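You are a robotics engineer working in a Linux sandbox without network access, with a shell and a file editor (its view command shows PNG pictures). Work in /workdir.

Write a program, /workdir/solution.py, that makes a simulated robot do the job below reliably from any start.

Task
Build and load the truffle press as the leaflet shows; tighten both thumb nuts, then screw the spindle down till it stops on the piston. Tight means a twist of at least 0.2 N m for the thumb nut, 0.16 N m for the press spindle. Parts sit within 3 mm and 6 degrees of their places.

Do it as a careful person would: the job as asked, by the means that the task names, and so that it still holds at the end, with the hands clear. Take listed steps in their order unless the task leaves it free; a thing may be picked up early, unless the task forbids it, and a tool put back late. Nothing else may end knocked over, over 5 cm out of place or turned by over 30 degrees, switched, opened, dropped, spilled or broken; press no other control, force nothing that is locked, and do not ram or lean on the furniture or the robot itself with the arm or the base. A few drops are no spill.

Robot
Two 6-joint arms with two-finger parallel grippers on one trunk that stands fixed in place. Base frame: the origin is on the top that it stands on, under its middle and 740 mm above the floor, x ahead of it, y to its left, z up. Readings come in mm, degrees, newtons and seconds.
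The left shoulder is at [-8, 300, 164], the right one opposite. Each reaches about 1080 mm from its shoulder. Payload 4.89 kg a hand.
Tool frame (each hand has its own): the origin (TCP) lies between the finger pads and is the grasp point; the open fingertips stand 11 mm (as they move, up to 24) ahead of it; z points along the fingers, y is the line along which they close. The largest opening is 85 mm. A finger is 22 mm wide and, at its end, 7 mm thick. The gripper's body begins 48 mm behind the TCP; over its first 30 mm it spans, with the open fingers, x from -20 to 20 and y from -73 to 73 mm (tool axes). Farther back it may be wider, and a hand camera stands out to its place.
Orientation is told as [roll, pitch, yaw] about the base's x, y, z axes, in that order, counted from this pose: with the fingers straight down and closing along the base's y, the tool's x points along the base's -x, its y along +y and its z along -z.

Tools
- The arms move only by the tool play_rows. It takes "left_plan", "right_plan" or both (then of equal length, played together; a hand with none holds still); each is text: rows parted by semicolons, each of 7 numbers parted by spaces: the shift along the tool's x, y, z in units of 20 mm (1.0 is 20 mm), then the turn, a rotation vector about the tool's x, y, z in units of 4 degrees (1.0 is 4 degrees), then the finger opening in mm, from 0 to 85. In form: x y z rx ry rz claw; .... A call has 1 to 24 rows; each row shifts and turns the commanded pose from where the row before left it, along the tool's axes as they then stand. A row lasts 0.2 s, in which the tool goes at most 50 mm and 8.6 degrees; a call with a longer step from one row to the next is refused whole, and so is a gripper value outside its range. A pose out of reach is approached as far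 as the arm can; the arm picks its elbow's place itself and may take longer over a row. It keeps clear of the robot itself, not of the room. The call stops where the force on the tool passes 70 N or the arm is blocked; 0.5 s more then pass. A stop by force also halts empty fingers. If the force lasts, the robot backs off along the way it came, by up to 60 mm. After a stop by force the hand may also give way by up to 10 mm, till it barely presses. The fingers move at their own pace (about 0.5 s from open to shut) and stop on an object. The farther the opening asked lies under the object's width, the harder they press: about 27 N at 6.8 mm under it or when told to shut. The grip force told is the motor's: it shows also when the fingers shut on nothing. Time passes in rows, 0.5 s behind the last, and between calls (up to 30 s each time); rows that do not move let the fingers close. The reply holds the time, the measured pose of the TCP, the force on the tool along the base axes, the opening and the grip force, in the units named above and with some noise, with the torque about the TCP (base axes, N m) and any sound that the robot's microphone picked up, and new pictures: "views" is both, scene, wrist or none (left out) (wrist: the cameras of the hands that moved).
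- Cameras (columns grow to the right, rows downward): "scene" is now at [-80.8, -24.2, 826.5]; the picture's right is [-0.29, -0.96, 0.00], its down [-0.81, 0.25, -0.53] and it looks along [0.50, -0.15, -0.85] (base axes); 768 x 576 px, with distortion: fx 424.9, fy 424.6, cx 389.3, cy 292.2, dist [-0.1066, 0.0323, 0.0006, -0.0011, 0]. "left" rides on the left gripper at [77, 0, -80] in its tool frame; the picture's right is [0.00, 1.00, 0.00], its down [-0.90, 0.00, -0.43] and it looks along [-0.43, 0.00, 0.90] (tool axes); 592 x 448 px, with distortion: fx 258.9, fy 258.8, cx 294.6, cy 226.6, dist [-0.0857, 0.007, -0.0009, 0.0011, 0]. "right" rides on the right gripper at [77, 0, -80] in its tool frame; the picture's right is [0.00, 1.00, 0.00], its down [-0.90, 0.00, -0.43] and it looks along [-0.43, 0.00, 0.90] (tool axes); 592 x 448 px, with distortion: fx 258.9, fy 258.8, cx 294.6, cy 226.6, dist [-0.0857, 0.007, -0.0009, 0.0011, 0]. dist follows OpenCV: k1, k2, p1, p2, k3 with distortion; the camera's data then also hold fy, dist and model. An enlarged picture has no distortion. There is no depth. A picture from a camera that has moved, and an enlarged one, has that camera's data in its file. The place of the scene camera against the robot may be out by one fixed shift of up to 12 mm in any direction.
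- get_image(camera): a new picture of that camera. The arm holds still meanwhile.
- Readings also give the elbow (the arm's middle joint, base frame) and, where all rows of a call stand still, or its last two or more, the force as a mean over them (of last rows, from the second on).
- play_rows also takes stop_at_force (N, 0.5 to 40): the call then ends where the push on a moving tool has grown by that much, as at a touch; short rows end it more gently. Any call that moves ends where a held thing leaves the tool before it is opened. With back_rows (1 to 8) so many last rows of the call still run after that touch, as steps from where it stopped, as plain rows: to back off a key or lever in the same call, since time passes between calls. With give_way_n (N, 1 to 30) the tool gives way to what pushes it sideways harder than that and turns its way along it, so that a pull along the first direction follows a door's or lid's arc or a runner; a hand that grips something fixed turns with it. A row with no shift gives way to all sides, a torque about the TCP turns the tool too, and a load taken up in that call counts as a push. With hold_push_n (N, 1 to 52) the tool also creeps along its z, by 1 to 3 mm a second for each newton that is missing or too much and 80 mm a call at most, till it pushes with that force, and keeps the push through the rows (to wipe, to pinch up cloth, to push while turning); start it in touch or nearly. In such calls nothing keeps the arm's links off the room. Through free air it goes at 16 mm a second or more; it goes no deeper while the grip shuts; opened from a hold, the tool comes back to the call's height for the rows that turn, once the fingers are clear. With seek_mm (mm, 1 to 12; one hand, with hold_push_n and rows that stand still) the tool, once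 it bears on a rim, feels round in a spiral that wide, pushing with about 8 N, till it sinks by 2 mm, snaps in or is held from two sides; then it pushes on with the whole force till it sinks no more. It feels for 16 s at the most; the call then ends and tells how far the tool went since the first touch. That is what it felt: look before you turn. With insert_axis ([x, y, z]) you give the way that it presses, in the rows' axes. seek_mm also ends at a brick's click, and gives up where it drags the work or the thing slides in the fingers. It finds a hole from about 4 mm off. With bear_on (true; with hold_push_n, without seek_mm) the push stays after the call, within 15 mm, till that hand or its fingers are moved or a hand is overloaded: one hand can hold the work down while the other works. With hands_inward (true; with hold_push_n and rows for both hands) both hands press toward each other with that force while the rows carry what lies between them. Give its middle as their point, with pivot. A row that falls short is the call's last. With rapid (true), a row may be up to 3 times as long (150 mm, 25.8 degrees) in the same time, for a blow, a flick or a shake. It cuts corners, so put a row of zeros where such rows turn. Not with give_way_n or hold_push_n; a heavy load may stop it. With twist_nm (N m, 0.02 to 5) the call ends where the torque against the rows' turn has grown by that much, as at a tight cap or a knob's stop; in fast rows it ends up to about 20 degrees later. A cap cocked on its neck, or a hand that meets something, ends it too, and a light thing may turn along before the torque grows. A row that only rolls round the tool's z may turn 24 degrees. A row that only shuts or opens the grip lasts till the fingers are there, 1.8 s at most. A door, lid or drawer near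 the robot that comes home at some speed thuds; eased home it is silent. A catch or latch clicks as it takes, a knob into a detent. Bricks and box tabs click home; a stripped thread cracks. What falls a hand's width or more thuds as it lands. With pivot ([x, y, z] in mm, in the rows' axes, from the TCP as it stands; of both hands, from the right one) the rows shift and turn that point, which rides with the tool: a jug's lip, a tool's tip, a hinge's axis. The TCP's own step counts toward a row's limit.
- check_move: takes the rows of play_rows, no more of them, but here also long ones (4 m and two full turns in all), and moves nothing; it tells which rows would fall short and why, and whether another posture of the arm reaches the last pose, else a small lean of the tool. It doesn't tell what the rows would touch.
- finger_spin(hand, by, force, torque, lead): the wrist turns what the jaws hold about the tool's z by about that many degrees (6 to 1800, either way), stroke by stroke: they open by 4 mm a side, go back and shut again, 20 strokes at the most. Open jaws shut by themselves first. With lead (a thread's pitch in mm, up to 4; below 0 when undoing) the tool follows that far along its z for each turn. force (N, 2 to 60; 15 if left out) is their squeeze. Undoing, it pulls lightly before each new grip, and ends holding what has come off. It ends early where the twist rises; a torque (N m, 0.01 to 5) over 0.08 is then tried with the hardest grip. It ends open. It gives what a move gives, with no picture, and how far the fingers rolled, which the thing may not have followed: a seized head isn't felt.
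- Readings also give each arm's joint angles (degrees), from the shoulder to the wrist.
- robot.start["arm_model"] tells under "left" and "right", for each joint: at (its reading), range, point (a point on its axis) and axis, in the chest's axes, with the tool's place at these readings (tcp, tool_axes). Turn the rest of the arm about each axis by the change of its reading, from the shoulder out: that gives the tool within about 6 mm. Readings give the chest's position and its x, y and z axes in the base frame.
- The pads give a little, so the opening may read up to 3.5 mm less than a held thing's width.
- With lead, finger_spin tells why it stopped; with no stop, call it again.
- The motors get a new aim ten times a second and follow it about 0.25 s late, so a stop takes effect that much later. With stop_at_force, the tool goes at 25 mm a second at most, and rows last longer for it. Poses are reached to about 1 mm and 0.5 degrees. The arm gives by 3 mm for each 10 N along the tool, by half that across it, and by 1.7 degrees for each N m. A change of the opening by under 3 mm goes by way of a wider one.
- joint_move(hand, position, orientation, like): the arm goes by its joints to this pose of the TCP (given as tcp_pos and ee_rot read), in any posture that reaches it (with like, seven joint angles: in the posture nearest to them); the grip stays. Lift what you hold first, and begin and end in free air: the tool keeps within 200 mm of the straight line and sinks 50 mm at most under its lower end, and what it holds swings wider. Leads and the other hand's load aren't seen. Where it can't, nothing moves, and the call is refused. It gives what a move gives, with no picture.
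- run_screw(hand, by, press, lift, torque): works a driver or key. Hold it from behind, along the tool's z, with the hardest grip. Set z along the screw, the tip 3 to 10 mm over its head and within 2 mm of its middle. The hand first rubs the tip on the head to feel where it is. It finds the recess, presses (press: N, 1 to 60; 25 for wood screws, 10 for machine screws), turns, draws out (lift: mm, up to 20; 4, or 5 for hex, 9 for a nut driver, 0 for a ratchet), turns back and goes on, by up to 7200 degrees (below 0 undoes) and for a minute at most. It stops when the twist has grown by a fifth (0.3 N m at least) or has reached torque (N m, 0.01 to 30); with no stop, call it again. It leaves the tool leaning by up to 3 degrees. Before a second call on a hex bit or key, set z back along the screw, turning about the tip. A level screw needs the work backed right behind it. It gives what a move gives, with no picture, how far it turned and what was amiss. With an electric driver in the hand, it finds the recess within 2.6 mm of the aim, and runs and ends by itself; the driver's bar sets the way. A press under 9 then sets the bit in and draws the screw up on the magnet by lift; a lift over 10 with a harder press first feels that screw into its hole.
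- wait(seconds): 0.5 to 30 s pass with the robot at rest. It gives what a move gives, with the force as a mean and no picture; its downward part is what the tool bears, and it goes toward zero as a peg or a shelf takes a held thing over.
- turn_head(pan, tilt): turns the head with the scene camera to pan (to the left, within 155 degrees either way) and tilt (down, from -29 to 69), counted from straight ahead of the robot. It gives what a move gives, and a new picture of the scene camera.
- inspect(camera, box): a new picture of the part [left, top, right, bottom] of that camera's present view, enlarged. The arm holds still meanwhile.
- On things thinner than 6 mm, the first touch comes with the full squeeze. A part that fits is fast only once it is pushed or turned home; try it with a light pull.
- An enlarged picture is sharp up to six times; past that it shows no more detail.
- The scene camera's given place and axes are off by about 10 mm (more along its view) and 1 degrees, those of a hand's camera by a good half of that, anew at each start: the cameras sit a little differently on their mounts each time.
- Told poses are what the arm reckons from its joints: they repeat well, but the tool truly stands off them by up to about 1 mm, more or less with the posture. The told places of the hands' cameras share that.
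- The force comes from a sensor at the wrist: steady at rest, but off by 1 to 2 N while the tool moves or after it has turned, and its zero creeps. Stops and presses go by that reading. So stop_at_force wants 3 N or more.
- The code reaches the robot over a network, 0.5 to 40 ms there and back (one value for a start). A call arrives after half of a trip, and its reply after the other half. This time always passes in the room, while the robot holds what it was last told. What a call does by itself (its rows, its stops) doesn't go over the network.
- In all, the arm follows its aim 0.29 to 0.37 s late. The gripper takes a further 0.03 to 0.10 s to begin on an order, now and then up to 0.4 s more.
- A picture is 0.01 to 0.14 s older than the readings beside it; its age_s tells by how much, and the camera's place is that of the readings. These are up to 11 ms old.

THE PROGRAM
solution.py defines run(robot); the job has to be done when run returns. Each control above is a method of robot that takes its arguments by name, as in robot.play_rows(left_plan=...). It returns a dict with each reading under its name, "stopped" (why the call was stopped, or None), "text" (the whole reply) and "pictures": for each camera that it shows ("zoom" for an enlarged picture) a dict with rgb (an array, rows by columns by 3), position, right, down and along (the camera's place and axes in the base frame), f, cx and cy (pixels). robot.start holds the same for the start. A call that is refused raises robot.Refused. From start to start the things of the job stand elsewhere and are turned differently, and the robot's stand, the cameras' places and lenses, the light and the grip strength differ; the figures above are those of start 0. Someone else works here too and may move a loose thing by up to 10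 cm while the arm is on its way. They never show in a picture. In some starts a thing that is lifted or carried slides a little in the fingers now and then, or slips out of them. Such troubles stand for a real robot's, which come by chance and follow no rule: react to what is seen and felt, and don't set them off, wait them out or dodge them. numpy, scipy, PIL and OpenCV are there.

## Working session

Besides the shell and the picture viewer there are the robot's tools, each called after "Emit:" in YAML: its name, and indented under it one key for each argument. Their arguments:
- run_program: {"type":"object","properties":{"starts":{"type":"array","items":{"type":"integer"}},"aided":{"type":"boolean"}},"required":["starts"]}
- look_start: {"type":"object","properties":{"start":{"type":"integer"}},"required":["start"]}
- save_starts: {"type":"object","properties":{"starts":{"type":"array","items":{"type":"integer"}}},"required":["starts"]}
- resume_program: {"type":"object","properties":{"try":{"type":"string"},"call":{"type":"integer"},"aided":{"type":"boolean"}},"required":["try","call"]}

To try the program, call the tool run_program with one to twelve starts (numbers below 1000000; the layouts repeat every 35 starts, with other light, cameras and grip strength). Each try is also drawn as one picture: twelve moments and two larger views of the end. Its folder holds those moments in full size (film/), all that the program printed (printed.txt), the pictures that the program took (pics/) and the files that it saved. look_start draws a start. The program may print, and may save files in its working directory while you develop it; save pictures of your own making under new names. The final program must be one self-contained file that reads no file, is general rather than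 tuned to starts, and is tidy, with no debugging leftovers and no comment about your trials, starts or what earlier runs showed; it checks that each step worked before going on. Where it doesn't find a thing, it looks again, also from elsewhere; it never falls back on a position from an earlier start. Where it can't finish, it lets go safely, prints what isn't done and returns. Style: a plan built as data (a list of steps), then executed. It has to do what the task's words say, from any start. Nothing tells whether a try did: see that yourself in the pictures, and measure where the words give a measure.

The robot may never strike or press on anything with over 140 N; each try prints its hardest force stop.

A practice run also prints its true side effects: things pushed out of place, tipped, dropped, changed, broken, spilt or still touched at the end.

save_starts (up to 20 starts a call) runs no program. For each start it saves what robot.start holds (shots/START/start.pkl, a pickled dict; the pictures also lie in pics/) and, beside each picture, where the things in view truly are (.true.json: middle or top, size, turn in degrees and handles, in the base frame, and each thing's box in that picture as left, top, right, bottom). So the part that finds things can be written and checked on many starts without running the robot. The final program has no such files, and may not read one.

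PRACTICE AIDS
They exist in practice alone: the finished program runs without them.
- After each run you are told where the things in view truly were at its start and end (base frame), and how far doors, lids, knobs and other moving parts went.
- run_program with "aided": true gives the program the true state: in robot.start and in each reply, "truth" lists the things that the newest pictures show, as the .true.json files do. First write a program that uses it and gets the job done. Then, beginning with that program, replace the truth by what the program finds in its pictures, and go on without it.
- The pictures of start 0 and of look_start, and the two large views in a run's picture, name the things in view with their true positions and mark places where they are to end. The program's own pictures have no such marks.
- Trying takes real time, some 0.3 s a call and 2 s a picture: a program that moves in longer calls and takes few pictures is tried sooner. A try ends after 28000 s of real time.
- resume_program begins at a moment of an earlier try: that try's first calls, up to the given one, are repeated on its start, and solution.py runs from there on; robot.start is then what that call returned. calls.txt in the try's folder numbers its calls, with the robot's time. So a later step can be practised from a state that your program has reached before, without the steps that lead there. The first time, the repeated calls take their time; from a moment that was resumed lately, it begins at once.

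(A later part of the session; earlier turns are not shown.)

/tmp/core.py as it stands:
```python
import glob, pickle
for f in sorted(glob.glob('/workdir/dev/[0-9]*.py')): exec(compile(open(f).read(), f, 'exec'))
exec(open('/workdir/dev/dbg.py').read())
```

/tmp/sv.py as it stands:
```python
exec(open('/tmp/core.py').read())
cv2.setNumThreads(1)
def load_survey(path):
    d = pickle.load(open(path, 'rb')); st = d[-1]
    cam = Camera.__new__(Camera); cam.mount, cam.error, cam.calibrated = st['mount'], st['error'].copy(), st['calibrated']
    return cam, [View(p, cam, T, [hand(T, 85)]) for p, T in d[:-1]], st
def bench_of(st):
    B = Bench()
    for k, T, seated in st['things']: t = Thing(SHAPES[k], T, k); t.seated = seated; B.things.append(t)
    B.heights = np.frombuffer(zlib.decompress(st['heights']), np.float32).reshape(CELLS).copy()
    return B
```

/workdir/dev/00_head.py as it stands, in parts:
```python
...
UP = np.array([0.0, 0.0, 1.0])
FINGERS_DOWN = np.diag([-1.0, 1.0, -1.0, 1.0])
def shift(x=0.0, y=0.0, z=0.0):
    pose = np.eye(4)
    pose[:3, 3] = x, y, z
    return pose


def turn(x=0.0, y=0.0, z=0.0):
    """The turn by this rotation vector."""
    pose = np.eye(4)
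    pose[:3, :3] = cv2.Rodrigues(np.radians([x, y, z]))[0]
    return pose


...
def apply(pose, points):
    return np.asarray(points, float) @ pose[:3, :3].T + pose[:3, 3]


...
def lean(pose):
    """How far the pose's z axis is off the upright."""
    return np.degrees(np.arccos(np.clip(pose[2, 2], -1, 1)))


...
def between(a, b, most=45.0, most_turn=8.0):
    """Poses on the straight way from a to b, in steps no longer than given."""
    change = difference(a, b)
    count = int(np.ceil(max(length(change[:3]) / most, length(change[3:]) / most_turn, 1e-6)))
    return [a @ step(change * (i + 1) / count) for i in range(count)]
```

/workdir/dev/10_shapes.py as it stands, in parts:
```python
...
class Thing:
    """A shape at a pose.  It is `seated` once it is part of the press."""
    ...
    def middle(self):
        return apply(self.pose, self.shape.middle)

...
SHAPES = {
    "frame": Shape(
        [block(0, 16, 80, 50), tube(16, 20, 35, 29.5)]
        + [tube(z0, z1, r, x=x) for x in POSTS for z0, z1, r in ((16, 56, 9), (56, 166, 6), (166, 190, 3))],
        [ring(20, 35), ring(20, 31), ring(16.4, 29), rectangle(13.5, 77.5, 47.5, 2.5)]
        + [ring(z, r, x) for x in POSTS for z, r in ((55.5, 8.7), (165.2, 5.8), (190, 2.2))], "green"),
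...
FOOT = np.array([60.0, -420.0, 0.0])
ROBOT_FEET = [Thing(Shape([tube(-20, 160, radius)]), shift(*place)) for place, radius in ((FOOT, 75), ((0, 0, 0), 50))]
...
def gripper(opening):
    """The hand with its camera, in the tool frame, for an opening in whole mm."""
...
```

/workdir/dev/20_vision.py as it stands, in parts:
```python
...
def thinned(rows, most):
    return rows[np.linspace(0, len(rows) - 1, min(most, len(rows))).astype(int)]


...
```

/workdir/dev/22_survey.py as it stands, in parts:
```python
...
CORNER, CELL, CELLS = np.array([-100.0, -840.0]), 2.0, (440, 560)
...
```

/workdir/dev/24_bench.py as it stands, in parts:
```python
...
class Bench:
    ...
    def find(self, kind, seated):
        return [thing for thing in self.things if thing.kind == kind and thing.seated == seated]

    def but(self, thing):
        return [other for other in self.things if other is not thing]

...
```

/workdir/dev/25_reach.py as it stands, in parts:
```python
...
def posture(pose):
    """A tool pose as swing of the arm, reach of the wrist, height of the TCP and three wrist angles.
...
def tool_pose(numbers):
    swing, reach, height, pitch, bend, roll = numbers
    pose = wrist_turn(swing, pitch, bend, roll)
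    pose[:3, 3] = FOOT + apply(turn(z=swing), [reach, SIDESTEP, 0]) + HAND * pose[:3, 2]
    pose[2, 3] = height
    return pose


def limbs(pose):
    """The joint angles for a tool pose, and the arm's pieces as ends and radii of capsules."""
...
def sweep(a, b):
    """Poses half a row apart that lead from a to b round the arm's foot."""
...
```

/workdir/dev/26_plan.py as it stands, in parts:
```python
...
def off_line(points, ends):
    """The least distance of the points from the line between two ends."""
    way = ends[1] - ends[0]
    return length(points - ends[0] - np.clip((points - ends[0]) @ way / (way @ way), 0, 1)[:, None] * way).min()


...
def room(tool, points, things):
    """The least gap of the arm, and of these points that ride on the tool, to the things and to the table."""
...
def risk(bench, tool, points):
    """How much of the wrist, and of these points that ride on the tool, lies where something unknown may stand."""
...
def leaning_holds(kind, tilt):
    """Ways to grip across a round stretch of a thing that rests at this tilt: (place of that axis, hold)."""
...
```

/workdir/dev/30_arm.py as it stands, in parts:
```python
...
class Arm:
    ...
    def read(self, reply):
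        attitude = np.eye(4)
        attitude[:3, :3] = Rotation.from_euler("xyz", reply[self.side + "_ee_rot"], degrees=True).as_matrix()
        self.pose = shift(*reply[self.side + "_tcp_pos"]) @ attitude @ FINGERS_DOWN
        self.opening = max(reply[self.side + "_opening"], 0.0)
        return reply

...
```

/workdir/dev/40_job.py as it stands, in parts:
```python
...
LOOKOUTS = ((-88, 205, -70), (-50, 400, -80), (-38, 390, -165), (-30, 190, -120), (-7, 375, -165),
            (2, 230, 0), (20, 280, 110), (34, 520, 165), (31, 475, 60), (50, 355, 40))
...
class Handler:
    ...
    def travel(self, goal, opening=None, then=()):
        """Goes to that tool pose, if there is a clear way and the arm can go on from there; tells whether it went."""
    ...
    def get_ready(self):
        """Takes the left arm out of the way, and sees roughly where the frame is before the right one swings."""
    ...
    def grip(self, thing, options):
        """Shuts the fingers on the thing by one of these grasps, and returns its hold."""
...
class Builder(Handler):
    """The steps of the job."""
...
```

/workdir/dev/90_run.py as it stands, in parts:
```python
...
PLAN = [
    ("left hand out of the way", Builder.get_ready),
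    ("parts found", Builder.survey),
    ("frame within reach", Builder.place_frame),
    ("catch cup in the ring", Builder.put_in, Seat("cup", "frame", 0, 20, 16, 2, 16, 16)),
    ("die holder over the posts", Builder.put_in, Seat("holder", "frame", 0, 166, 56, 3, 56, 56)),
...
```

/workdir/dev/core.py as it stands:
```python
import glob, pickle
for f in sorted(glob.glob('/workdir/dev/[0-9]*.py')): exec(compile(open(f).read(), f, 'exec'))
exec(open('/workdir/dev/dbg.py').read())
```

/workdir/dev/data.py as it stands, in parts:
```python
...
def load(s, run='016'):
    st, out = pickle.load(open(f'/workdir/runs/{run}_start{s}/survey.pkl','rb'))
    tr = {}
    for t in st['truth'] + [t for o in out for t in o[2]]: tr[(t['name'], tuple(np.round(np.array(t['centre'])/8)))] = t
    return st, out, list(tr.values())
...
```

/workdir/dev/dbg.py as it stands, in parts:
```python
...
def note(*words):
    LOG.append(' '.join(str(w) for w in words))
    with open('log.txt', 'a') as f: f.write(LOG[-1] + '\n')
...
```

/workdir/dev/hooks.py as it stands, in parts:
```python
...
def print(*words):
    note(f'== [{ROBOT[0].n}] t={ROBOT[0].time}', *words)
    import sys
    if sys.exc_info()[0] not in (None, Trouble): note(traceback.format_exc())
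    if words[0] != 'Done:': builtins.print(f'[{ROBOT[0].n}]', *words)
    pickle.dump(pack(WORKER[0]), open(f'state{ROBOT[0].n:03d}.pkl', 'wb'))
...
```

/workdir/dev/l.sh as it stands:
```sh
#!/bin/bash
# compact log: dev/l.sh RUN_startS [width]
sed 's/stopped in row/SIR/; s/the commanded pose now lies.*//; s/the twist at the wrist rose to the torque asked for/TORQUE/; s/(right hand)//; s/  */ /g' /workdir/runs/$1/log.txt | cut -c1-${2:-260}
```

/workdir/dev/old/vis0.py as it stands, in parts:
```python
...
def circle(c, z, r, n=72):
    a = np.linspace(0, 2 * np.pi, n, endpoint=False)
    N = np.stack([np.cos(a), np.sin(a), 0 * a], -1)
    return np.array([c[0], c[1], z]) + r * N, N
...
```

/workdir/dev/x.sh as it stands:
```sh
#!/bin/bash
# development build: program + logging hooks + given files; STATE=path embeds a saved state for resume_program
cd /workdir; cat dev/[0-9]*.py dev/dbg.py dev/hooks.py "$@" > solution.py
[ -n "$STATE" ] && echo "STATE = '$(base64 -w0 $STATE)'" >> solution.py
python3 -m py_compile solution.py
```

View /workdir/runs/026_start13/film.png

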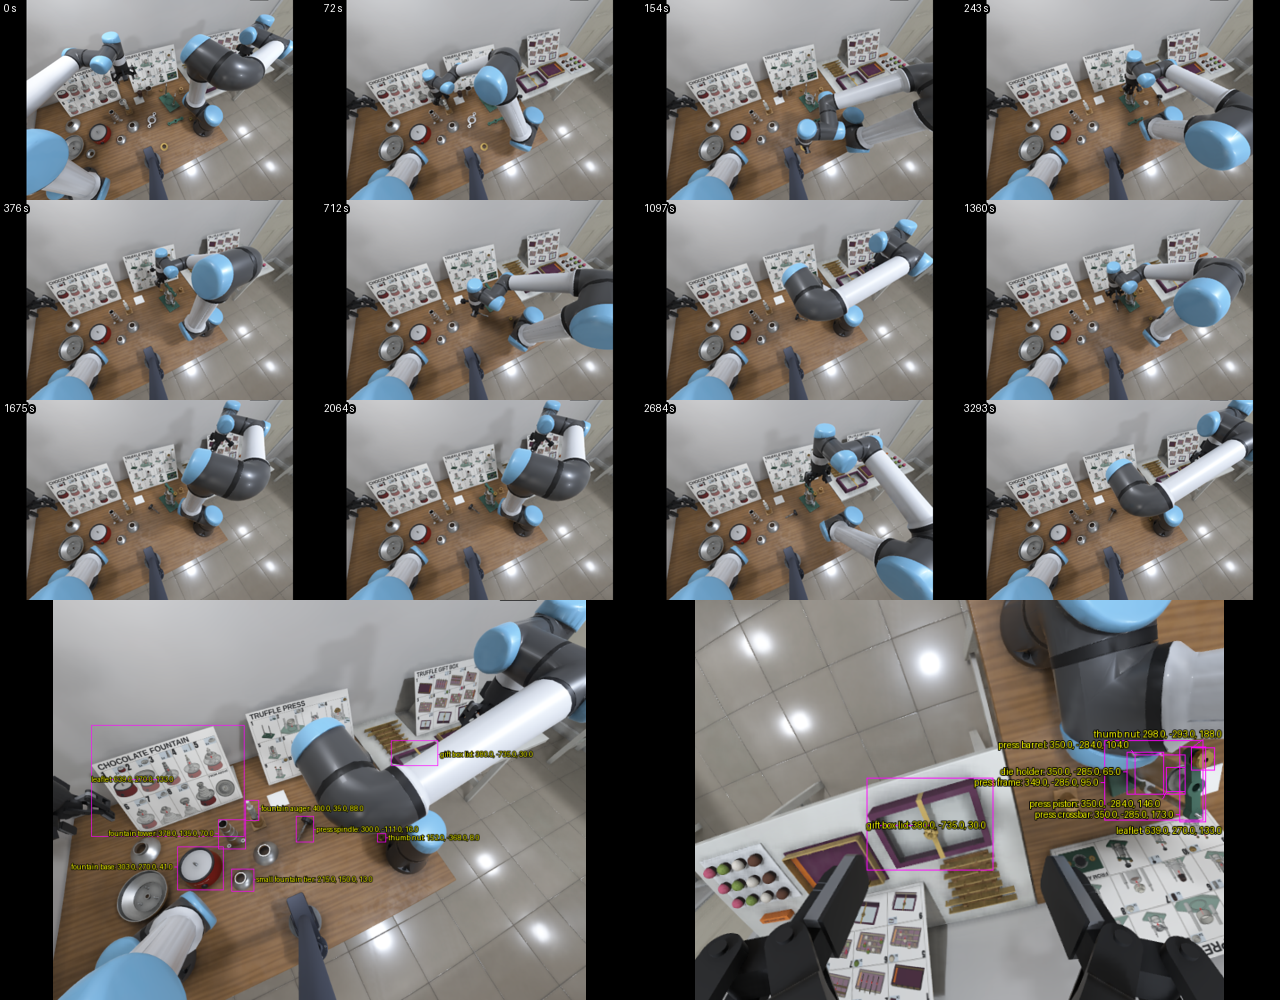

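```bash
cd /workdir; cat > /tmp/t55.py <<'E'
exec(open('/tmp/sv.py').read())
st = pickle.load(open('/workdir/runs/026_start13/state537.pkl', 'rb')); B = bench_of(st)
nut = B.find('nut', False)[0]
rows = []
for (x, hold), spin in itertools.product(leaning_holds('nut', 0), range(0, 360, 10)):
    tool = nut.pose @ turn(z=spin) @ inverse(hold.held)
    (swing, rise, fold, wrist, bend, roll), ends = limbs(tool)
    out = []
    for op in (60, 38):
        skin = apply(tool, gripper(op).skin)
        out.append([off_line(skin, ends[i]) for i in range(4)])
    angles = [158 - fold, (fold - 12) / 3, 160 - abs(swing), rise + 80, wrist + 55, 68 - abs(bend - 90), 171 - abs(roll)]
    if min(angles) > -3 and min(out[1][1:3]) > 70:
        rows.append((out[1][0], round(lean(tool @ FINGERS_DOWN)), spin, np.round(out[0]), np.round(out[1]), np.round([swing, rise, fold, wrist, bend, roll]), round(room(tool, gripper(38).skin, B.but(nut)), 1), round(risk(B, tool, gripper(38).skin), 1)))
rows.sort(key=lambda r: -r[0])
for r in rows[:45]: print(*r[1:])
print([(round(lean(h.held @ FINGERS_DOWN)), np.round(inverse(h.held)[:3, 3], 1)) for x, h in leaning_holds('nut', 0)])
E
python3 /tmp/t55.py
```

```text
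70 300 [100. 142. 150. 117.] [ 95. 142. 154. 117.] [  7.  19. 140.  90. 112.  -8.] -44.7 0.0
60 300 [ 99. 120. 139. 117.] [ 94. 120. 139. 117.] [  6.  10. 144.  97. 111. -13.] -44.7 0.0
50 120 [ 99. 129. 133. 118.] [ 94. 129. 135. 118.] [  3.  -1. 149. 102. 110. 162.] -44.7 0.0
40 120 [ 98. 110. 116. 119.] [ 93. 110. 118. 119.] [  0. -12. 154. 106. 109. 156.] -42.8 0.0
30 120 [ 97.  88.  88. 120.] [ 93.  88.  90. 120.] [ -5. -27. 159. 107. 107. 148.] -4.6 0.0
50 300 [ 97.  95. 122. 113.] [ 92.  95. 122. 113.] [  3.  -1. 149. 102. 110. -18.] -44.6 0.0
70 290 [ 95. 138. 147. 118.] [ 91. 138. 147. 118.] [  0.  19. 140.  90. 109.  -7.] -54.3 0.0
70 310 [ 95. 144. 153. 114.] [ 91. 144. 158. 114.] [ 14.  19. 140.  91. 114. -10.] -39.3 0.0
40 300 [ 91.  73. 109. 111.] [ 91.  73. 109. 111.] [  0. -12. 154. 106. 109. -24.] -42.8 0.0
60 290 [ 94. 116. 130. 119.] [ 91. 116. 130. 119.] [ -1.  10. 144.  96. 108. -11.] -51.8 0.0
60 310 [ 94. 123. 146. 109.] [ 90. 123. 146. 109.] [ 12.  10. 145.  98. 114. -15.] -16.3 0.0
50 110 [ 94. 125. 131. 119.] [ 90. 125. 133. 119.] [ -3.  -1. 149. 101. 108. 165.] -39.6 0.0
40 110 [ 93. 105. 115. 120.] [ 90. 105. 117. 120.] [ -6. -12. 154. 105. 106. 159.] -36.2 0.0
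50 130 [ 93. 132. 134. 116.] [ 90. 132. 137. 116.] [ 10.  -1. 149. 103. 113. 160.] -20.5 0.0
40 130 [ 93. 113. 116. 117.] [ 90. 113. 118. 117.] [  6. -12. 154. 108. 111. 153.] -23.3 0.0
30 110 [ 92.  83.  89. 121.] [ 89.  83.  90. 121.] [-11. -27. 159. 105. 105. 153.] -2.2 0.0
40 310 [ 89.  78. 116. 104.] [ 89.  78. 118. 104.] [  6. -12. 154. 108. 111. -27.] -23.3 0.0
30 130 [ 91.  87.  88. 118.] [ 89.  89.  90. 118.] [ -0. -27. 159. 109. 109. 144.] 2.5 0.0
50 290 [ 92.  90. 111. 119.] [ 89.  90. 111. 119.] [ -3.  -1. 149. 101. 108. -15.] -39.9 0.0
50 310 [ 92.  99. 131. 106.] [ 88.  99. 131. 106.] [ 10.  -1. 150. 103. 113. -21.] -20.6 0.0
70 280 [ 90. 133. 138. 120.] [ 87. 133. 138. 120.] [ -7.  19. 140.  90. 106.  -6.] -24.3 0.0
70 320 [ 89. 145. 156. 106.] [ 87. 145. 159. 106.] [ 21.  19. 141.  92. 117. -11.] -41.6 0.0
60 280 [ 89. 110. 121. 120.] [ 86. 110. 121. 120.] [ -8.  10. 145.  96. 106.  -9.] -23.3 0.0
50 100 [ 88. 120. 128. 121.] [ 86. 120. 128. 121.] [-10.  -1. 149. 100. 105. 167.] -13.2 0.0
60 320 [ 88. 124. 149. 101.] [ 86. 124. 152. 101.] [ 19.  10. 145.  99. 117. -17.] -10.8 0.0
40 100 [ 88. 100. 110. 121.] [ 86. 100. 110. 121.] [-13. -13. 154. 103. 104. 162.] -10.5 0.0
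50 140 [ 88. 131. 135. 114.] [ 86. 132. 137. 114.] [ 16.  -1. 150. 104. 115. 157.] 0.1 0.0
40 320 [ 87.  82. 115.  97.] [ 86.  82. 118.  97.] [ 12. -12. 155. 109. 113. -31.] 3.1 0.0
40 140 [ 87. 113. 115. 116.] [ 86. 115. 118. 116.] [ 12. -12. 155. 109. 113. 149.] 3.1 0.0
30 100 [ 86.  77.  88. 122.] [ 85.  77.  89. 122.] [-17. -28. 159. 103. 103. 156.] 8.7 0.0
30 140 [ 86.  85.  87. 117.] [ 85.  87.  90. 117.] [  5. -27. 160. 111. 111. 139.] 16.5 0.0
50 280 [ 87.  84. 100. 121.] [ 85.  84. 100. 121.] [-10.  -1. 150. 100. 105. -13.] -14.2 0.0
50 320 [ 86. 101. 135.  97.] [ 84. 101. 137.  97.] [ 16.  -1. 150. 105. 115. -24.] 7.0 0.0
70 270 [ 84. 125. 129. 122.] [ 83. 125. 129. 122.] [-15.  18. 141.  90. 104.  -5.] -0.8 0.0
70 330 [ 83. 144. 159.  98.] [ 83. 144. 161.  98.] [ 27.  18. 142.  93. 121. -12.] -44.1 0.0
60 270 [ 83. 102. 110. 122.] [ 82. 102. 110. 122.] [-16.   9. 145.  95. 103.  -8.] 12.1 0.0
50 90 [ 82. 113. 119. 122.] [ 82. 113. 119. 122.] [-17.  -2. 150.  99. 103. 169.] 0.1 0.0
60 330 [ 82. 124. 151.  93.] [ 82. 124. 153.  93.] [ 25.   9. 147. 101. 120. -19.] -7.3 0.0
40 90 [ 82.  93. 101. 122.] [ 82.  93. 101. 122.] [-19. -14. 155. 102. 102. 165.] 12.8 0.0
50 150 [ 82. 129. 135. 112.] [ 82. 130. 137. 112.] [ 22.  -2. 151. 106. 118. 153.] 0.1 0.0
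40 330 [ 81.  84. 114.  90.] [ 82.  84. 117.  90.] [ 17. -13. 156. 111. 116. -35.] 28.4 0.0
40 150 [ 81. 110. 114. 114.] [ 82. 112. 117. 114.] [ 17. -13. 156. 111. 116. 145.] 22.0 0.0
30 90 [ 80.  70.  80. 123.] [ 81.  70.  80. 123.] [-23. -30. 159. 101. 101. 160.] 24.7 0.0
50 270 [ 80.  76.  89. 122.] [ 81.  76.  89. 122.] [-17.  -2. 150.  99. 103. -11.] 12.6 0.0
50 330 [ 80. 102. 134.  89.] [ 80. 102. 137.  89.] [ 22.  -2. 152. 107. 118. -27.] 26.0 0.0
[(70, array([-0. , 11.6, 25.4])), (60, array([-0. , 10.9, 23.7])), (50, array([-0. ,  8.4, 25.4])), (40, array([-0. ,  8.5, 26.9])), (30, array([-0. ,  5.5, 28.1])), (20, array([-0. , -0.2, 27.6])), (10, array([-0. ,  0.8, 26.6])), (0, array([-0. , -0. , 26.5])), (10, array([ 0. , -0.8, 26.6])), (20, array([ 0. ,  0.2, 27.6])), (30, array([ 0. , -5.5, 28.1])), (40, array([ 0. , -8.5, 26.9])), (50, array([ 0. , -9.9, 26.7]))]
```

```bash
cd /workdir; cat dev/sky.py; cat > /tmp/t56.py <<'E'
exec(open('/tmp/sv.py').read())
import sys
st = pickle.load(open(sys.argv[1], 'rb')); B = bench_of(st)
im = np.dstack([np.uint8(255 - np.clip(B.heights * 1.6, 0, 200))] * 3)
k = 2; im = cv2.resize(im, None, fx=k, fy=k, interpolation=cv2.INTER_NEAREST)
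def px(p): return np.int32((np.atleast_2d(p)[:, :2] - CORNER)[:, ::-1] / CELL * k)
for t in B.things + ROBOT_FEET:
    for piece in t.shape.pieces: cv2.polylines(im, [cv2.convexHull(px(apply(t.pose, piece)))], True, (0, 0, 200), 1)
for r in (200, 285): cv2.circle(im, tuple(px(FOOT)[0].tolist()), int(r / CELL * k), (200, 0, 0), 1)
im = np.ascontiguousarray(im[::-1, ::-1])
for t in B.things:
    u = px(t.middle)[0]; cv2.putText(im, f'{t.kind} {t.middle[0]:.0f},{t.middle[1]:.0f}', (im.shape[1] - u[0] - 40, im.shape[0] - u[1]), 0, 0.45, (0, 120, 0), 1)
cv2.imwrite('/tmp/a.png', im)
E
python3 /tmp/t56.py runs/023_start1/state028.pkl; dev/l.sh 025_start1 220 | sed -n 14,32p
```

```text
exec(open('/tmp/core.py').read())
import sys, glob
def load_state(f):
    st = pickle.load(open(f,'rb')); B = Bench()
    for k,T,seated in st['things']: t = Thing(SHAPES[k],T,k); t.seated=seated; B.things.append(t)
    B.heights = np.frombuffer(zlib.decompress(st['heights']), np.float32).reshape(CELLS).copy()
    return B, st
def skypic(B, pts=None):
    im = cv2.applyColorMap(np.uint8(np.clip(B.heights/280*255,0,255)), cv2.COLORMAP_VIRIDIS)
    for t in B.things: im[cells_of(t.skin)] = (255,255,255)
    if pts is not None: im[cells_of(pts)] = (0,0,255)
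    return im[::-1, ::-1]
== [28] t=38.9 Done: parts found
 [30] 43.4 play_r17 [207.3 -379.2 226.5] [0.0 40.1 13.9] F[0.4 -0.7 -1.6] M[0.03 0.17 -0.1] o34.1 g0.1 
 FIT[31] frame s0.85 d[ 0.64 -0.99 0. 0. 0. -0.04] at [ 204.69 -431.54 0. 0. 0. 93.87] err [ 0.69 0.46 -0. ] true tilt 0 yaw 94.0
 [32] 48.3 play_r2 [208.2 -377.4 226.8] [0.0 40.2 13.9] F[0.5 -1.0 -1.9] M[0.06 0.2 -0.14] o34.1 g0.0 
 [33] 53.3 play_r20 {'stop_at_force': 6} [208.2 -377.5 152.6] [0.0 40.2 13.9] F[0.1 0.1 -0.1] M[0.0 0.02 0.02] o34.1 g0.1 
 [34] 54.9 play_r2 [208.7 -378.0 152.9] [-0.2 40.1 13.9] F[1.7 -3.0 0.8] M[0.07 -0.01 -0.03] o11.5 g31.0 
 [36] 112.6 play_r18 [206.0 -376.3 209.9] [1.8 39.4 15.0] F[1.2 6.4 -1.8] M[0.34 0.01 -0.1] o6.7 g30.8 stops so far: 1, the hardest at 70 N | SIR 4 : the force on the tool passed its limit at 70 N (the readings are from 
 [38] 115.2 play_r8 [209.7 -376.6 226.4] [-0.8 40.0 13.6] F[0.5 0.0 0.3] M[0.01 0.01 -0.01] o0.0 g24.3 stops so far: 1, the hardest at 70 N | SIR 8 : the held thing left the tool; the commanded pose is now the measured o
== [38] t=115.2 Trouble: what the hand held has slipped out
 [39] 117.4 play_r7 [209.8 -376.4 270.9] [-0.8 40.1 13.6] F[0.2 -0.1 0.0] M[0.01 0.02 -0.02] o0.0 g24.1 stops so far: 1, the hardest at 70 N
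 [41] 119.1 play_r2 [209.7 -376.7 329.8] [-0.8 39.9 13.6] F[0.4 0.1 0.3] M[-0.01 0.02 0.0] o0.0 g24.3 stops so far: 1, the hardest at 70 N
 [42] 123.5 play_r17 [291.5 -399.3 329.7] [-0.1 0.1 89.8] F[-0.7 2.4 -1.3] M[-0.29 -0.19 0.12] o85.2 g0.1 the right upper arm leant on something, up to 9 N | stops so far: 1, the hardest at 70 N
 [45] 128.1 play_r16 [448.4 -332.4 330.2] [-0.2 -0.2 157.9] F[-1.4 2.9 -2.9] M[-0.34 -0.33 0.16] o85.2 g0.1 stops so far: 1, the hardest at 70 N
 [48] 134.6 play_r24 [285.3 -278.3 330.7] [0.2 0.1 1.9] F[0.1 1.2 1.5] M[-0.15 0.02 0.03] o85.2 g0.0 stops so far: 1, the hardest at 70 N
 [49] 135.6 play_r1 [285.3 -278.3 330.7] [0.2 0.1 1.9] F[0.2 1.1 1.5] M[-0.13 0.03 0.02] o85.2 g0.0 stops so far: 1, the hardest at 70 N
 [52] 140.7 play_r17 [277.5 -198.2 329.7] [0.3 -0.1 -90.0] F[0.9 -0.7 4.7] M[0.06 0.26 -0.08] o85.2 g0.0 stops so far: 1, the hardest at 70 N
 [55] 144.6 play_r13 [415.9 -18.3 330.0] [0.0 0.0 -131.1] F[0.7 -0.6 5.8] M[0.04 0.26 -0.1] o85.2 g0.0 stops so far: 1, the hardest at 70 N
 [58] 149.9 play_r18 [398.7 -60.9 329.8] [0.0 -0.1 -29.1] F[0.4 1.0 2.7] M[-0.14 0.12 -0.01] o85.2 g0.1 stops so far: 1, the hardest at 70 N
 [61] 153.7 play_r13 [185.8 -62.2 330.1] [0.0 -0.1 9.9] F[-0.3 1.3 1.2] M[-0.16 -0.03 0.04] o85.2 g0.1 stops so far: 1, the hardest at 70 N
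```

View /tmp/a.png

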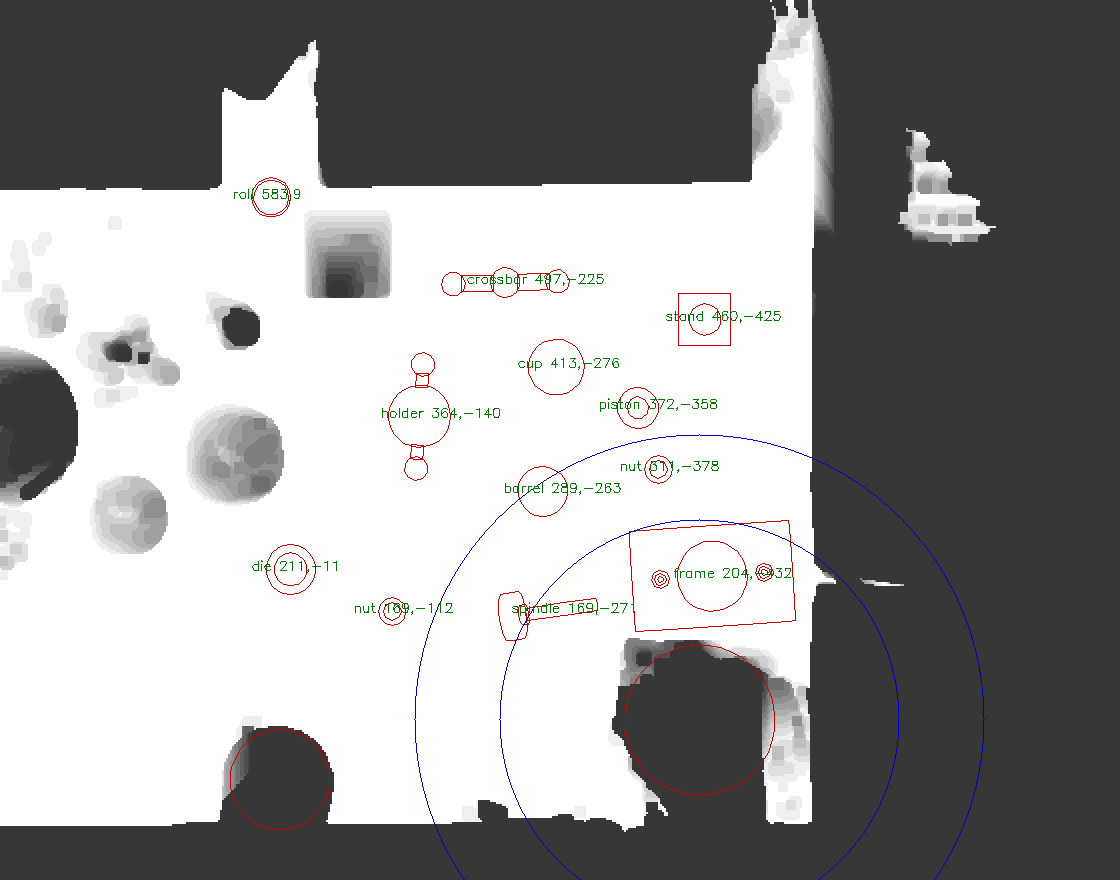

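```bash
cd /workdir; dev/l.sh 025_start1 250 | sed -n 1,14p; grep -l leant runs/02[356]*/log.txt; cat > /tmp/t57.py <<'E'
exec(open('/tmp/sv.py').read())
st = pickle.load(open('/workdir/shots/1/start.pkl', 'rb')); print(st['right_joint angles'], st['right_tcp_pos'], st['right_ee_rot'])
F = Thing(SHAPES['frame'], shift(201, -433) @ turn(z=94), 'frame')
T = shift(*st['right_tcp_pos']) @ turn(z=st['right_ee_rot'][2]) @ FINGERS_DOWN
def gaps(T):
    j, ends = limbs(T)
    return np.round(j), [round(off_line(F.skin, e)) for e in ends]
print(gaps(T))
for swing, reach, roll in LOOKOUTS: print(gaps(tool_pose([swing, reach, 330, 0, 90, roll])))
for s in range(20):
    st = pickle.load(open(f'/workdir/shots/{s}/start.pkl', 'rb')); print(s, st['right_joint angles'], st['right_tcp_pos'], st['left_tcp_pos'])
E
python3 /tmp/t57.py
```

```text
 [1] 1.3 play_r3 [474.2 -10.0 340.1] [0.0 0.0 0.0] F[-0.1 0.2 0.3] M[-0.03 -0.02 0.02] o85.2 g0.0 
 [2] 3.9 play_r10 [379.2 399.8 340.3] [-0.3 -0.1 0.0] F[-0.1 0.1 -0.1] M[-0.02 -0.02 0.0] o85.2 g0.0 
== [3] t=3.9 Done: left hand out of the way
 [5] 10.1 play_r21 [450.0 -555.1 330.1] [0.0 0.0 127.0] F[-1.0 1.4 -3.8] M[-0.15 -0.28 0.13] o85.2 g0.0 the right upper arm leant on something, up to 18 N
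 [8] 12.9 play_r11 [291.2 -399.7 329.8] [0.0 0.1 90.0] F[-0.3 0.7 -2.6] M[-0.05 -0.16 0.09] o85.2 g0.0 the right upper arm leant on something, up to 7 N
 [11] 16.9 play_r16 [448.5 -332.5 330.2] [-0.1 -0.1 157.8] F[-1.5 1.7 -4.4] M[-0.19 -0.37 0.13] o85.2 g0.1 
 [14] 22.5 play_r24 [285.0 -277.9 330.0] [0.1 0.0 2.2] F[0.1 0.1 0.1] M[0.0 0.01 0.0] o85.2 g0.0 
 [15] 23.3 play_r1 [285.0 -277.9 330.0] [0.1 0.0 2.2] F[0.1 -0.1 -0.3] M[0.03 0.02 0.0] o85.2 g0.1 
 [18] 27.5 play_r17 [277.4 -198.4 329.8] [0.2 -0.1 -90.1] F[0.8 -1.2 3.3] M[0.14 0.21 -0.09] o85.2 g0.1 
 [21] 30.8 play_r13 [416.5 -18.2 329.9] [-0.1 0.2 -130.9] F[0.8 -1.7 3.9] M[0.19 0.25 -0.13] o85.2 g0.1 
 [24] 35.5 play_r20 [397.9 -60.9 329.7] [0.1 0.2 -29.4] F[0.3 -0.4 1.2] M[0.05 0.08 -0.04] o85.2 g0.1 
 [27] 38.9 play_r13 [185.9 -61.7 330.2] [-0.1 -0.1 10.0] F[-0.2 0.7 -0.3] M[-0.09 -0.02 -0.01] o85.2 g0.1 
 SURVEY[28] 8 views 14s cam [-0.67 0.08 8.63 0.04 -0.19 -0.3 ] frame [ 204 -432 95]; piston [ 372 -358 12]; stand [ 460 -425 20]; cup [ 413 -276 13]; holder [ 364 -140 9]; barrel [ 289 -263 40]; roll [583 9 28]; die [211 -11 8]; crossbar [ 497 -225 7
== [28] t=38.9 Done: parts found
runs/023_start1/log.txt
runs/023_start15/log.txt
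runs/025_start1/log.txt
[-30.7, -46.5, 0.0, 119.2, 72.7, 90.0, -30.8] [271.5, -389.5, 331.3] [0.0, 0.0, 0.1]
(array([-31., -46., 119.,  73.,  90., -31.]), [90, 93, 98, 387, 384, 384, 287])
(array([-88., -41., 118.,  77.,  90., -70.]), [90, 28, 7, 365, 383, 382, 307])
(array([-50., -12., 104.,  91.,  90., -80.]), [90, 53, 53, 389, 412, 412, 382])
(array([ -38.,  -14.,  105.,   91.,   90., -165.]), [90, 78, 82, 385, 405, 411, 375])
(array([ -30.,  -43.,  119.,   76.,   90., -120.]), [90, 94, 100, 383, 382, 383, 292])
(array([  -7.,  -16.,  106.,   90.,   90., -165.]), [90, 126, 149, 385, 403, 410, 375])
(array([  2., -37., 117.,  80.,  90.,  -0.]), [90, 133, 167, 378, 382, 394, 307])
(array([ 20., -30., 114.,  84.,  90., 110.]), [90, 137, 200, 377, 384, 408, 340])
(array([ 34.,   4.,  89.,  92.,  90., 165.]), [90, 137, 222, 396, 477, 499, 504])
(array([31., -2., 95., 92., 90., 60.]), [90, 137, 217, 394, 450, 472, 466])
(array([ 50., -19., 108.,  89.,  90.,  40.]), [90, 137, 242, 389, 413, 453, 421])
0 [-93.8, -14.4, 0.0, 114.0, 99.7, 90.0, -93.8] [169.0, -808.7, 268.2] [560.7, -18.6, 316.0]
1 [-30.7, -46.5, 0.0, 119.2, 72.7, 90.0, -30.8] [271.5, -389.5, 331.3] [474.9, -9.8, 257.3]
2 [-73.4, -10.0, 0.0, 107.6, 97.8, 90.0, -73.4] [307.6, -779.9, 288.5] [561.3, -17.4, 318.1]
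3 [-88.4, 2.4, 0.0, 99.5, 101.9, 90.0, -88.4] [208.2, -917.7, 266.1] [384.9, -51.1, 303.5]
4 [-35.5, -2.6, 0.0, 90.5, 88.0, 90.1, -35.5] [522.6, -585.4, 361.3] [556.2, -68.8, 308.7]
5 [-73.1, -9.3, 0.0, 107.2, 97.9, 90.1, -73.1] [310.2, -782.5, 287.2] [385.7, -53.4, 296.6]
6 [-72.6, -7.8, 0.0, 107.3, 99.5, 90.0, -72.6] [316.5, -789.2, 278.7] [474.3, -7.6, 266.1]
7 [-28.6, -16.4, 0.0, 116.1, 99.7, 90.0, -28.6] [445.9, -477.6, 263.9] [468.2, -81.6, 362.1]
8 [-27.8, -20.7, 0.0, 114.1, 93.3, 90.0, -27.9] [424.2, -460.4, 296.6] [474.3, -18.5, 269.8]
9 [-38.1, -1.1, 0.0, 90.9, 89.8, 90.0, -38.1] [523.9, -612.7, 348.1] [559.0, -46.0, 316.2]
10 [-88.4, 0.9, 0.0, 93.9, 94.8, 90.0, -88.4] [207.9, -913.6, 313.9] [559.9, -41.2, 324.2]
11 [-37.1, -9.9, 0.0, 98.5, 88.6, 89.9, -36.7] [475.5, -565.3, 350.5] [474.0, -24.2, 252.3]
12 [-88.6, 2.3, 0.0, 92.9, 95.2, 90.0, -88.6] [206.9, -923.9, 311.1] [465.5, -93.0, 286.6]
13 [-75.2, -13.1, 0.0, 108.9, 95.8, 90.0, -75.2] [290.5, -766.0, 296.1] [474.4, -25.5, 265.8]
14 [-39.9, -10.9, 0.0, 98.9, 88.1, 90.1, -39.9] [462.0, -581.2, 353.1] [560.9, -22.1, 318.5]
15 [-93.4, -13.8, 0.0, 114.0, 100.1, 90.0, -93.4] [171.0, -811.5, 265.9] [473.8, -37.2, 281.9]
16 [-42.8, -8.3, 0.0, 101.6, 93.4, 90.0, -42.8] [467.2, -613.8, 320.2] [388.0, -13.5, 348.9]
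17 [-73.6, -9.8, 0.0, 111.4, 101.6, 90.0, -73.6] [305.3, -777.0, 261.6] [559.4, -42.6, 320.0]
18 [-38.5, -3.4, 0.0, 105.4, 102.1, 90.0, -38.5] [502.6, -600.4, 264.3] [471.9, -48.9, 259.4]
19 [-88.4, 2.4, 0.0, 101.3, 103.7, 90.0, -88.4] [207.7, -915.3, 253.9] [474.4, -19.3, 273.7]
```

```bash
cd /workdir; cat > dev/e22.py <<'E'
def work(robot):
    w = Builder(robot); w.get_ready(); arm = w.arm
    w.bench.things = []
    w.travel(tool_pose([10, 260, 330, 0, 90, 160]), 85)
    out = []
    for opening in (38, 0):
        arm.grip(opening)
        for slant, off, z in itertools.product((35, 45, 60), (-50, -30, 0, 30, 50), (27,)):
            res = []
            for r in range(80, 126, 4):
                tool = shift(*FOOT) @ turn(z=29) @ shift(r + 8, 0, z) @ turn(z=off) @ turn(y=slant) @ turn(z=180) @ FINGERS_DOWN
                if abs(posture(tool)[5] - 160) > 120: tool = tool @ turn(z=180)
                over = shift(z=250) @ tool
                poses = sweep(arm.aim, over)[1::2] + between(over, tool, 45)
                text = robot._r.check_move(**arm.rows(list(thinned(np.array(poses), 24))))['text']
                j, ends = limbs(tool); skin = apply(tool, gripper(opening).skin)
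                res.append((r, 'fall short' not in text, round(off_line(skin, ends[0])), round(off_line(skin, ends[1])), round(j[2]), round(j[5])))
                if 'fall short' in text: last = text
                else: break
            note(opening, slant, off, res[-2:], last[-160:].replace('\n', ' ') if len(res) > 1 else '')
E
dev/x.sh dev/e22.py; dev/l.sh 026_start13 220 | grep -B8 "== \[674\]"
```

```text
 [665] 1112.8 play_r2 [264.8 -142.0 108.1] [-0.1 -1.9 -132.0] F[0.0 -0.2 -0.5] M[0.03 -0.01 0.01] o69.3 g0.0 
 FIT[666] spindle s0.74 d[-3.81 -1.19 1.19 -1.9 2.2 0. ] at [ 211.19 -206.4 7.18 77.08 0.43 140.01] err [0.79 0.21 1.8 ] true tilt 77 yaw 137.0
 [667] 1116.3 play_r3 [264.5 -142.3 80.2] [0.3 -0.2 -130.0] F[0.0 0.0 -0.2] M[0.0 -0.01 0.01] o69.3 g0.0 
 [668] 1119.5 play_r13 {'stop_at_force': 6} [265.3 -142.0 34.3] [0.4 -0.2 -130.0] F[0.2 0.2 0.1] M[-0.03 0.03 0.01] o69.3 g0.0 
 [669] 1121.4 play_r2 [265.4 -142.0 34.5] [0.4 -0.2 -130.0] F[0.2 -0.1 0.5] M[0.01 0.01 0.0] o46.0 g40.5 
 [671] 1123.8 play_r10 [264.7 -140.9 108.3] [0.1 0.2 -130.0] F[0.5 -0.3 -0.7] M[0.04 0.06 -0.02] o0.0 g29.7 SIR 8 : the held thing left the tool; the commanded pose is now the measured one
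 [673] 1126.2 play_r8 [265.7 -141.3 109.1] [0.2 -0.3 -130.0] F[0.3 0.0 -0.1] M[0.0 0.03 -0.01] o0.0 g29.2 
 [674] 1128.7 play_r13 {'stop_at_force': 8} [265.9 -141.9 69.4] [0.5 0.3 -130.0] F[-0.1 0.3 0.5] M[-0.04 0.0 0.01] o0.0 g28.8 SIR 10 : TOUCH; 
== [674] t=1128.7 Trouble: something is under the spindle
```

Emit:
run_program:
  starts: [13]
  aided: true

```text
start 13: the program ran to its end; ended at 21 s after 338 calls; force stops 0; side effects: none; picture: runs/027_start13/film.png
truly, at the start (base frame, mm): press frame middle [350.0, -285.0, 95.0], turned -171.0 degrees; catch cup middle [494.0, 57.0, 13.0], turned 90.0 degrees; die holder middle [263.0, -101.0, 9.0], turned -43.0 degrees; brass die middle [52.0, -103.0, 8.0], turned -14.0 degrees; press barrel middle [496.0, -168.0, 40.0], turned -71.0 degrees; chilled paste roll middle [505.0, -94.0, 33.0], turned 16.0 degrees; press piston middle [289.0, -407.0, 12.0], turned -54.0 degrees; press crossbar middle [183.0, -256.0, 7.0], turned -90.0 degrees; thumb nut middle [482.0, -274.0, 8.0], turned 74.0 degrees; thumb nut middle [152.0, -368.0, 8.0], turned -164.0 degrees; press spindle middle [257.0, -510.0, 16.0], turned 53.0 degrees; fountain auger middle [400.0, 35.0, 88.0], turned -90.0 degrees; auger holder middle [400.0, 35.0, 30.0], turned -90.0 degrees; small white board middle [473.0, -70.0, 2.0], turned -90.0 degrees; gift box lid middle [380.0, -735.0, 30.0], turned -90.0 degrees; fountain tower middle [378.0, 135.0, 70.0], turned -90.0 degrees
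truly, at the end (base frame, mm): press frame middle [350.0, -285.0, 95.0], turned -171.0 degrees; catch cup middle [494.0, 57.0, 13.0], turned 90.0 degrees; die holder middle [263.0, -101.0, 9.0], turned -43.0 degrees; brass die middle [52.0, -103.0, 8.0], turned -14.0 degrees; press barrel middle [496.0, -168.0, 40.0], turned -71.0 degrees; chilled paste roll middle [505.0, -94.0, 33.0], turned 16.0 degrees; press piston middle [289.0, -407.0, 12.0], turned -54.0 degrees; press crossbar middle [183.0, -256.0, 7.0], turned -90.0 degrees; thumb nut middle [482.0, -274.0, 8.0], turned 74.0 degrees; thumb nut middle [152.0, -368.0, 8.0], turned -164.0 degrees; press spindle middle [257.0, -510.0, 16.0], turned 53.0 degrees; fountain base middle [303.0, 270.0, 41.0], turned -90.0 degrees; leaflet middle [639.0, 270.0, 133.0], turned -90.0 degrees; spindle holder middle [410.0, -425.0, 20.0], turned -90.0 degrees; fountain auger middle [400.0, 35.0, 88.0], turned -90.0 degrees; fountain tower middle [378.0, 135.0, 70.0], turned -90.0 degrees
cpu 4 steps 0
```

```bash
cd /workdir
grep -v "^  \[" runs/027_start13/log.txt | cut -c1-230
```

```text
38 35 -50 [(120, False, 88, 76, 157, 172), (124, False, 91, 80, 156, 173)] rt by 16.0 mm and 0.0 degrees; no clear posture reaches the last pose from here; it does with the tool turned by [-12.0, -7.0, 6.0] degrees about the base 
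38 35 -30 [(120, False, 97, 95, 155, 166), (124, False, 101, 98, 154, 167)] ll short: row 9, 10, 11, 12, 13 (row 9: the arm would meet the robot's body; short by 33.0 mm and 0.0 degrees; another posture of the arm reaches the last
38 35 0 [(112, False, 100, 106, 156, 154), (116, True, 104, 109, 155, 154)] would fall short: row 9, 10, 11 (row 9: the arm would meet the robot's body; short by 40.0 mm and 0.0 degrees; another posture of the arm reaches the last
38 35 30 [(120, False, 97, 115, 157, 140), (124, True, 101, 119, 156, 140)] d would fall short: row 11, 12 (row 11: the arm would meet the robot's body; short by 20.0 mm and 0.0 degrees; another posture of the arm reaches the last
38 35 50 [(120, False, 88, 104, 160, 128), (124, False, 91, 108, 160, 128)] ort by 24.0 mm and 0.0 degrees; no clear posture reaches the last pose from here; it does with the tool turned by [2.0, 12.0, -9.0] degrees about the base
38 45 -50 [(120, False, 91, 94, 153, 174), (124, False, 95, 97, 152, 175)] rt: row 10, 11, 12, 13, 14, 15 (row 10: the arm would meet the robot's body; short by 17.0 mm and 0.0 degrees; another posture of the arm reaches the last 
38 45 -30 [(120, False, 95, 113, 150, 169), (124, False, 99, 117, 150, 170)]  short: row 10, 11, 12, 13, 14 (row 10: the arm would meet the robot's body; short by 23.0 mm and 0.0 degrees; another posture of the arm reaches the las
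38 45 0 [(116, False, 102, 128, 150, 160), (120, True, 106, 132, 149, 160)] d would fall short: row 11, 12 (row 11: the arm would meet the robot's body; short by 12.0 mm and 0.0 degrees; another posture of the arm reaches the last
38 45 30 [(120, False, 95, 134, 152, 149), (124, True, 99, 137, 151, 149)] d would fall short: row 12, 13 (row 12: the arm would meet the robot's body; short by 18.0 mm and 0.0 degrees; another posture of the arm reaches the last 
38 45 50 [(120, False, 91, 125, 156, 139), (124, False, 95, 128, 155, 139)]  hand would fall short: row 15 (row 15: the arm would meet the robot's body; short by 40.0 mm and 0.0 degrees; another posture of the arm reaches the last
38 60 -50 [(120, False, 90, 120, 146, 176), (124, False, 94, 123, 146, 177)] rt: row 12, 13, 14, 15, 16, 17 (row 12: the arm would meet the robot's body; short by 16.0 mm and 0.0 degrees; another posture of the arm reaches the las
38 60 -30 [(120, False, 94, 141, 144, 173), (124, False, 98, 144, 143, 174)]  short: row 11, 12, 13, 14, 15 (row 11: the arm would meet the robot's body; short by 13.0 mm and 0.0 degrees; another posture of the arm reaches the las
38 60 0 [(116, False, 101, 148, 143, 168), (120, True, 105, 150, 142, 168)] nd would fall short: row 13, 14 (row 13: the arm would meet the robot's body; short by 9.0 mm and 0.0 degrees; another posture of the arm reaches the last
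38 60 30 [(120, False, 94, 149, 145, 160), (124, True, 98, 152, 144, 160)] d would fall short: row 14, 15 (row 14: the arm would meet the robot's body; short by 16.0 mm and 0.0 degrees; another posture of the arm reaches the last 
38 60 50 [(120, False, 90, 142, 149, 154), (124, True, 94, 144, 148, 154)] d would fall short: row 16, 17 (row 16: the arm would meet the robot's body; short by 21.0 mm and 0.0 degrees; another posture of the arm reaches the last 
0 35 -50 [(120, False, 96, 76, 157, 172), (124, False, 99, 80, 156, 173)] ort by 9.0 mm and 0.0 degrees; no clear posture reaches the last pose from here; it does with the tool turned by [-12.0, -7.0, 6.0] degrees about the base a
0 35 -30 [(120, False, 104, 95, 155, 166), (124, False, 108, 98, 154, 167)] ll short: row 9, 10, 11, 12, 13 (row 9: the arm would meet the robot's body; short by 12.0 mm and 0.0 degrees; another posture of the arm reaches the last
0 35 0 [(108, False, 93, 102, 156, 153), (112, True, 97, 106, 156, 154)] d would fall short: row 10, 11 (row 10: the arm would meet the robot's body; short by 40.0 mm and 0.0 degrees; another posture of the arm reaches the last po
0 35 30 [(104, False, 88, 103, 159, 139), (108, True, 92, 107, 158, 139)] d would fall short: row 11, 12 (row 11: the arm would meet the robot's body; short by 18.0 mm and 0.0 degrees; another posture of the arm reaches the last p
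0 35 50 [(120, False, 96, 109, 160, 128), (124, False, 99, 113, 160, 128)] hort by 5.0 mm and 0.0 degrees; no clear posture reaches the last pose from here; it does with the tool turned by [2.0, 12.0, -9.0] degrees about the base 
0 45 -50 [(120, False, 101, 94, 153, 174), (124, False, 105, 97, 152, 175)] ort: row 10, 11, 12, 13, 14, 15 (row 10: the arm would meet the robot's body; short by 8.0 mm and 0.0 degrees; another posture of the arm reaches the last
0 45 -30 [(120, False, 103, 113, 150, 169), (124, False, 107, 117, 150, 170)] fall short: row 11, 12, 13, 14 (row 11: the arm would meet the robot's body; short by 39.0 mm and 0.0 degrees; another posture of the arm reaches the la
0 45 0 [(112, False, 95, 124, 151, 160), (116, True, 99, 128, 150, 160)] d would fall short: row 11, 12 (row 11: the arm would meet the robot's body; short by 16.0 mm and 0.0 degrees; another posture of the arm reaches the last po
0 45 30 [(104, False, 87, 122, 154, 148), (108, True, 91, 126, 154, 149)] d would fall short: row 12, 13 (row 12: the arm would meet the robot's body; short by 17.0 mm and 0.0 degrees; another posture of the arm reaches the last p
0 45 50 [(108, False, 89, 118, 157, 139), (112, True, 93, 122, 157, 139)] rt by 26.0 mm and 0.0 degrees; no clear posture reaches the last pose from here; it does with the tool turned by [2.0, 10.0, -11.0] degrees about the base a
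0 60 -50 [(120, False, 104, 120, 146, 176), (124, False, 108, 123, 146, 177)] ort: row 12, 13, 14, 15, 16, 17 (row 12: the arm would meet the robot's body; short by 4.0 mm and 0.0 degrees; another posture of the arm reaches the la
0 60 -30 [(120, False, 102, 141, 144, 173), (124, True, 106, 144, 143, 174)] fall short: row 12, 13, 14, 15 (row 12: the arm would meet the robot's body; short by 22.0 mm and 0.0 degrees; another posture of the arm reaches the las
0 60 0 [(112, False, 94, 147, 144, 167), (116, True, 98, 150, 143, 168)] d would fall short: row 13, 14 (row 13: the arm would meet the robot's body; short by 12.0 mm and 0.0 degrees; another posture of the arm reaches the last po
0 60 30 [(104, False, 86, 139, 147, 160), (108, True, 90, 142, 147, 160)] d would fall short: row 14, 15 (row 14: the arm would meet the robot's body; short by 17.0 mm and 0.0 degrees; another posture of the arm reaches the last p
0 60 50 [(104, False, 88, 134, 151, 154), (108, True, 92, 136, 150, 154)] ort by 29.0 mm and 0.0 degrees; no clear posture reaches the last pose from here; it does with the tool turned by [1.0, 7.0, -13.0] degrees about the base a
```

```bash
cd /workdir; cat > dev/e22.py <<'E'
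def work(robot):
    w = Builder(robot); w.get_ready(); arm = w.arm
    w.bench.things = []
    w.travel(tool_pose([10, 260, 330, 0, 90, 160]), 85)
    out = []
    for opening in (38, 0):
        arm.grip(opening)
        for slant, off, z in itertools.product((35, 45, 60), (-50, -30, 0, 30, 50), (27,)):
            res = []
            for r in range(80, 126, 3):
                tool = shift(*FOOT) @ turn(z=29) @ shift(r + 8, 0, z) @ turn(z=off) @ turn(y=slant) @ turn(z=180) @ FINGERS_DOWN
                if abs(posture(tool)[5] - 160) > 120: tool = tool @ turn(z=180)
                back = shift(*(turn(z=29)[:3, 0] * 90 + 20 * UP)) @ tool
                over = shift(z=250) @ back
                poses = list(thinned(np.array(sweep(arm.aim, over)[1::2]), 12)) + between(over, back, 60) + between(back, tool, 20)
                text = robot._r.check_move(**arm.rows(poses))['text']
                j, ends = limbs(tool); skin = apply(tool, gripper(opening).skin)
                res.append((r, 'fall short' not in text, round(off_line(skin, ends[0])), round(off_line(skin, ends[1])), round(j[2]), round(j[5])))
                if 'fall short' in text: last = f'{len(poses)} rows:' + text[text.find('fall short') + 10:][:75]
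                else: break
            note(opening, slant, off, res[-2:], last.replace('\n', ' ') if len(res) > 1 else '')
E
dev/x.sh dev/e22.py
```

```text
(no output)
```

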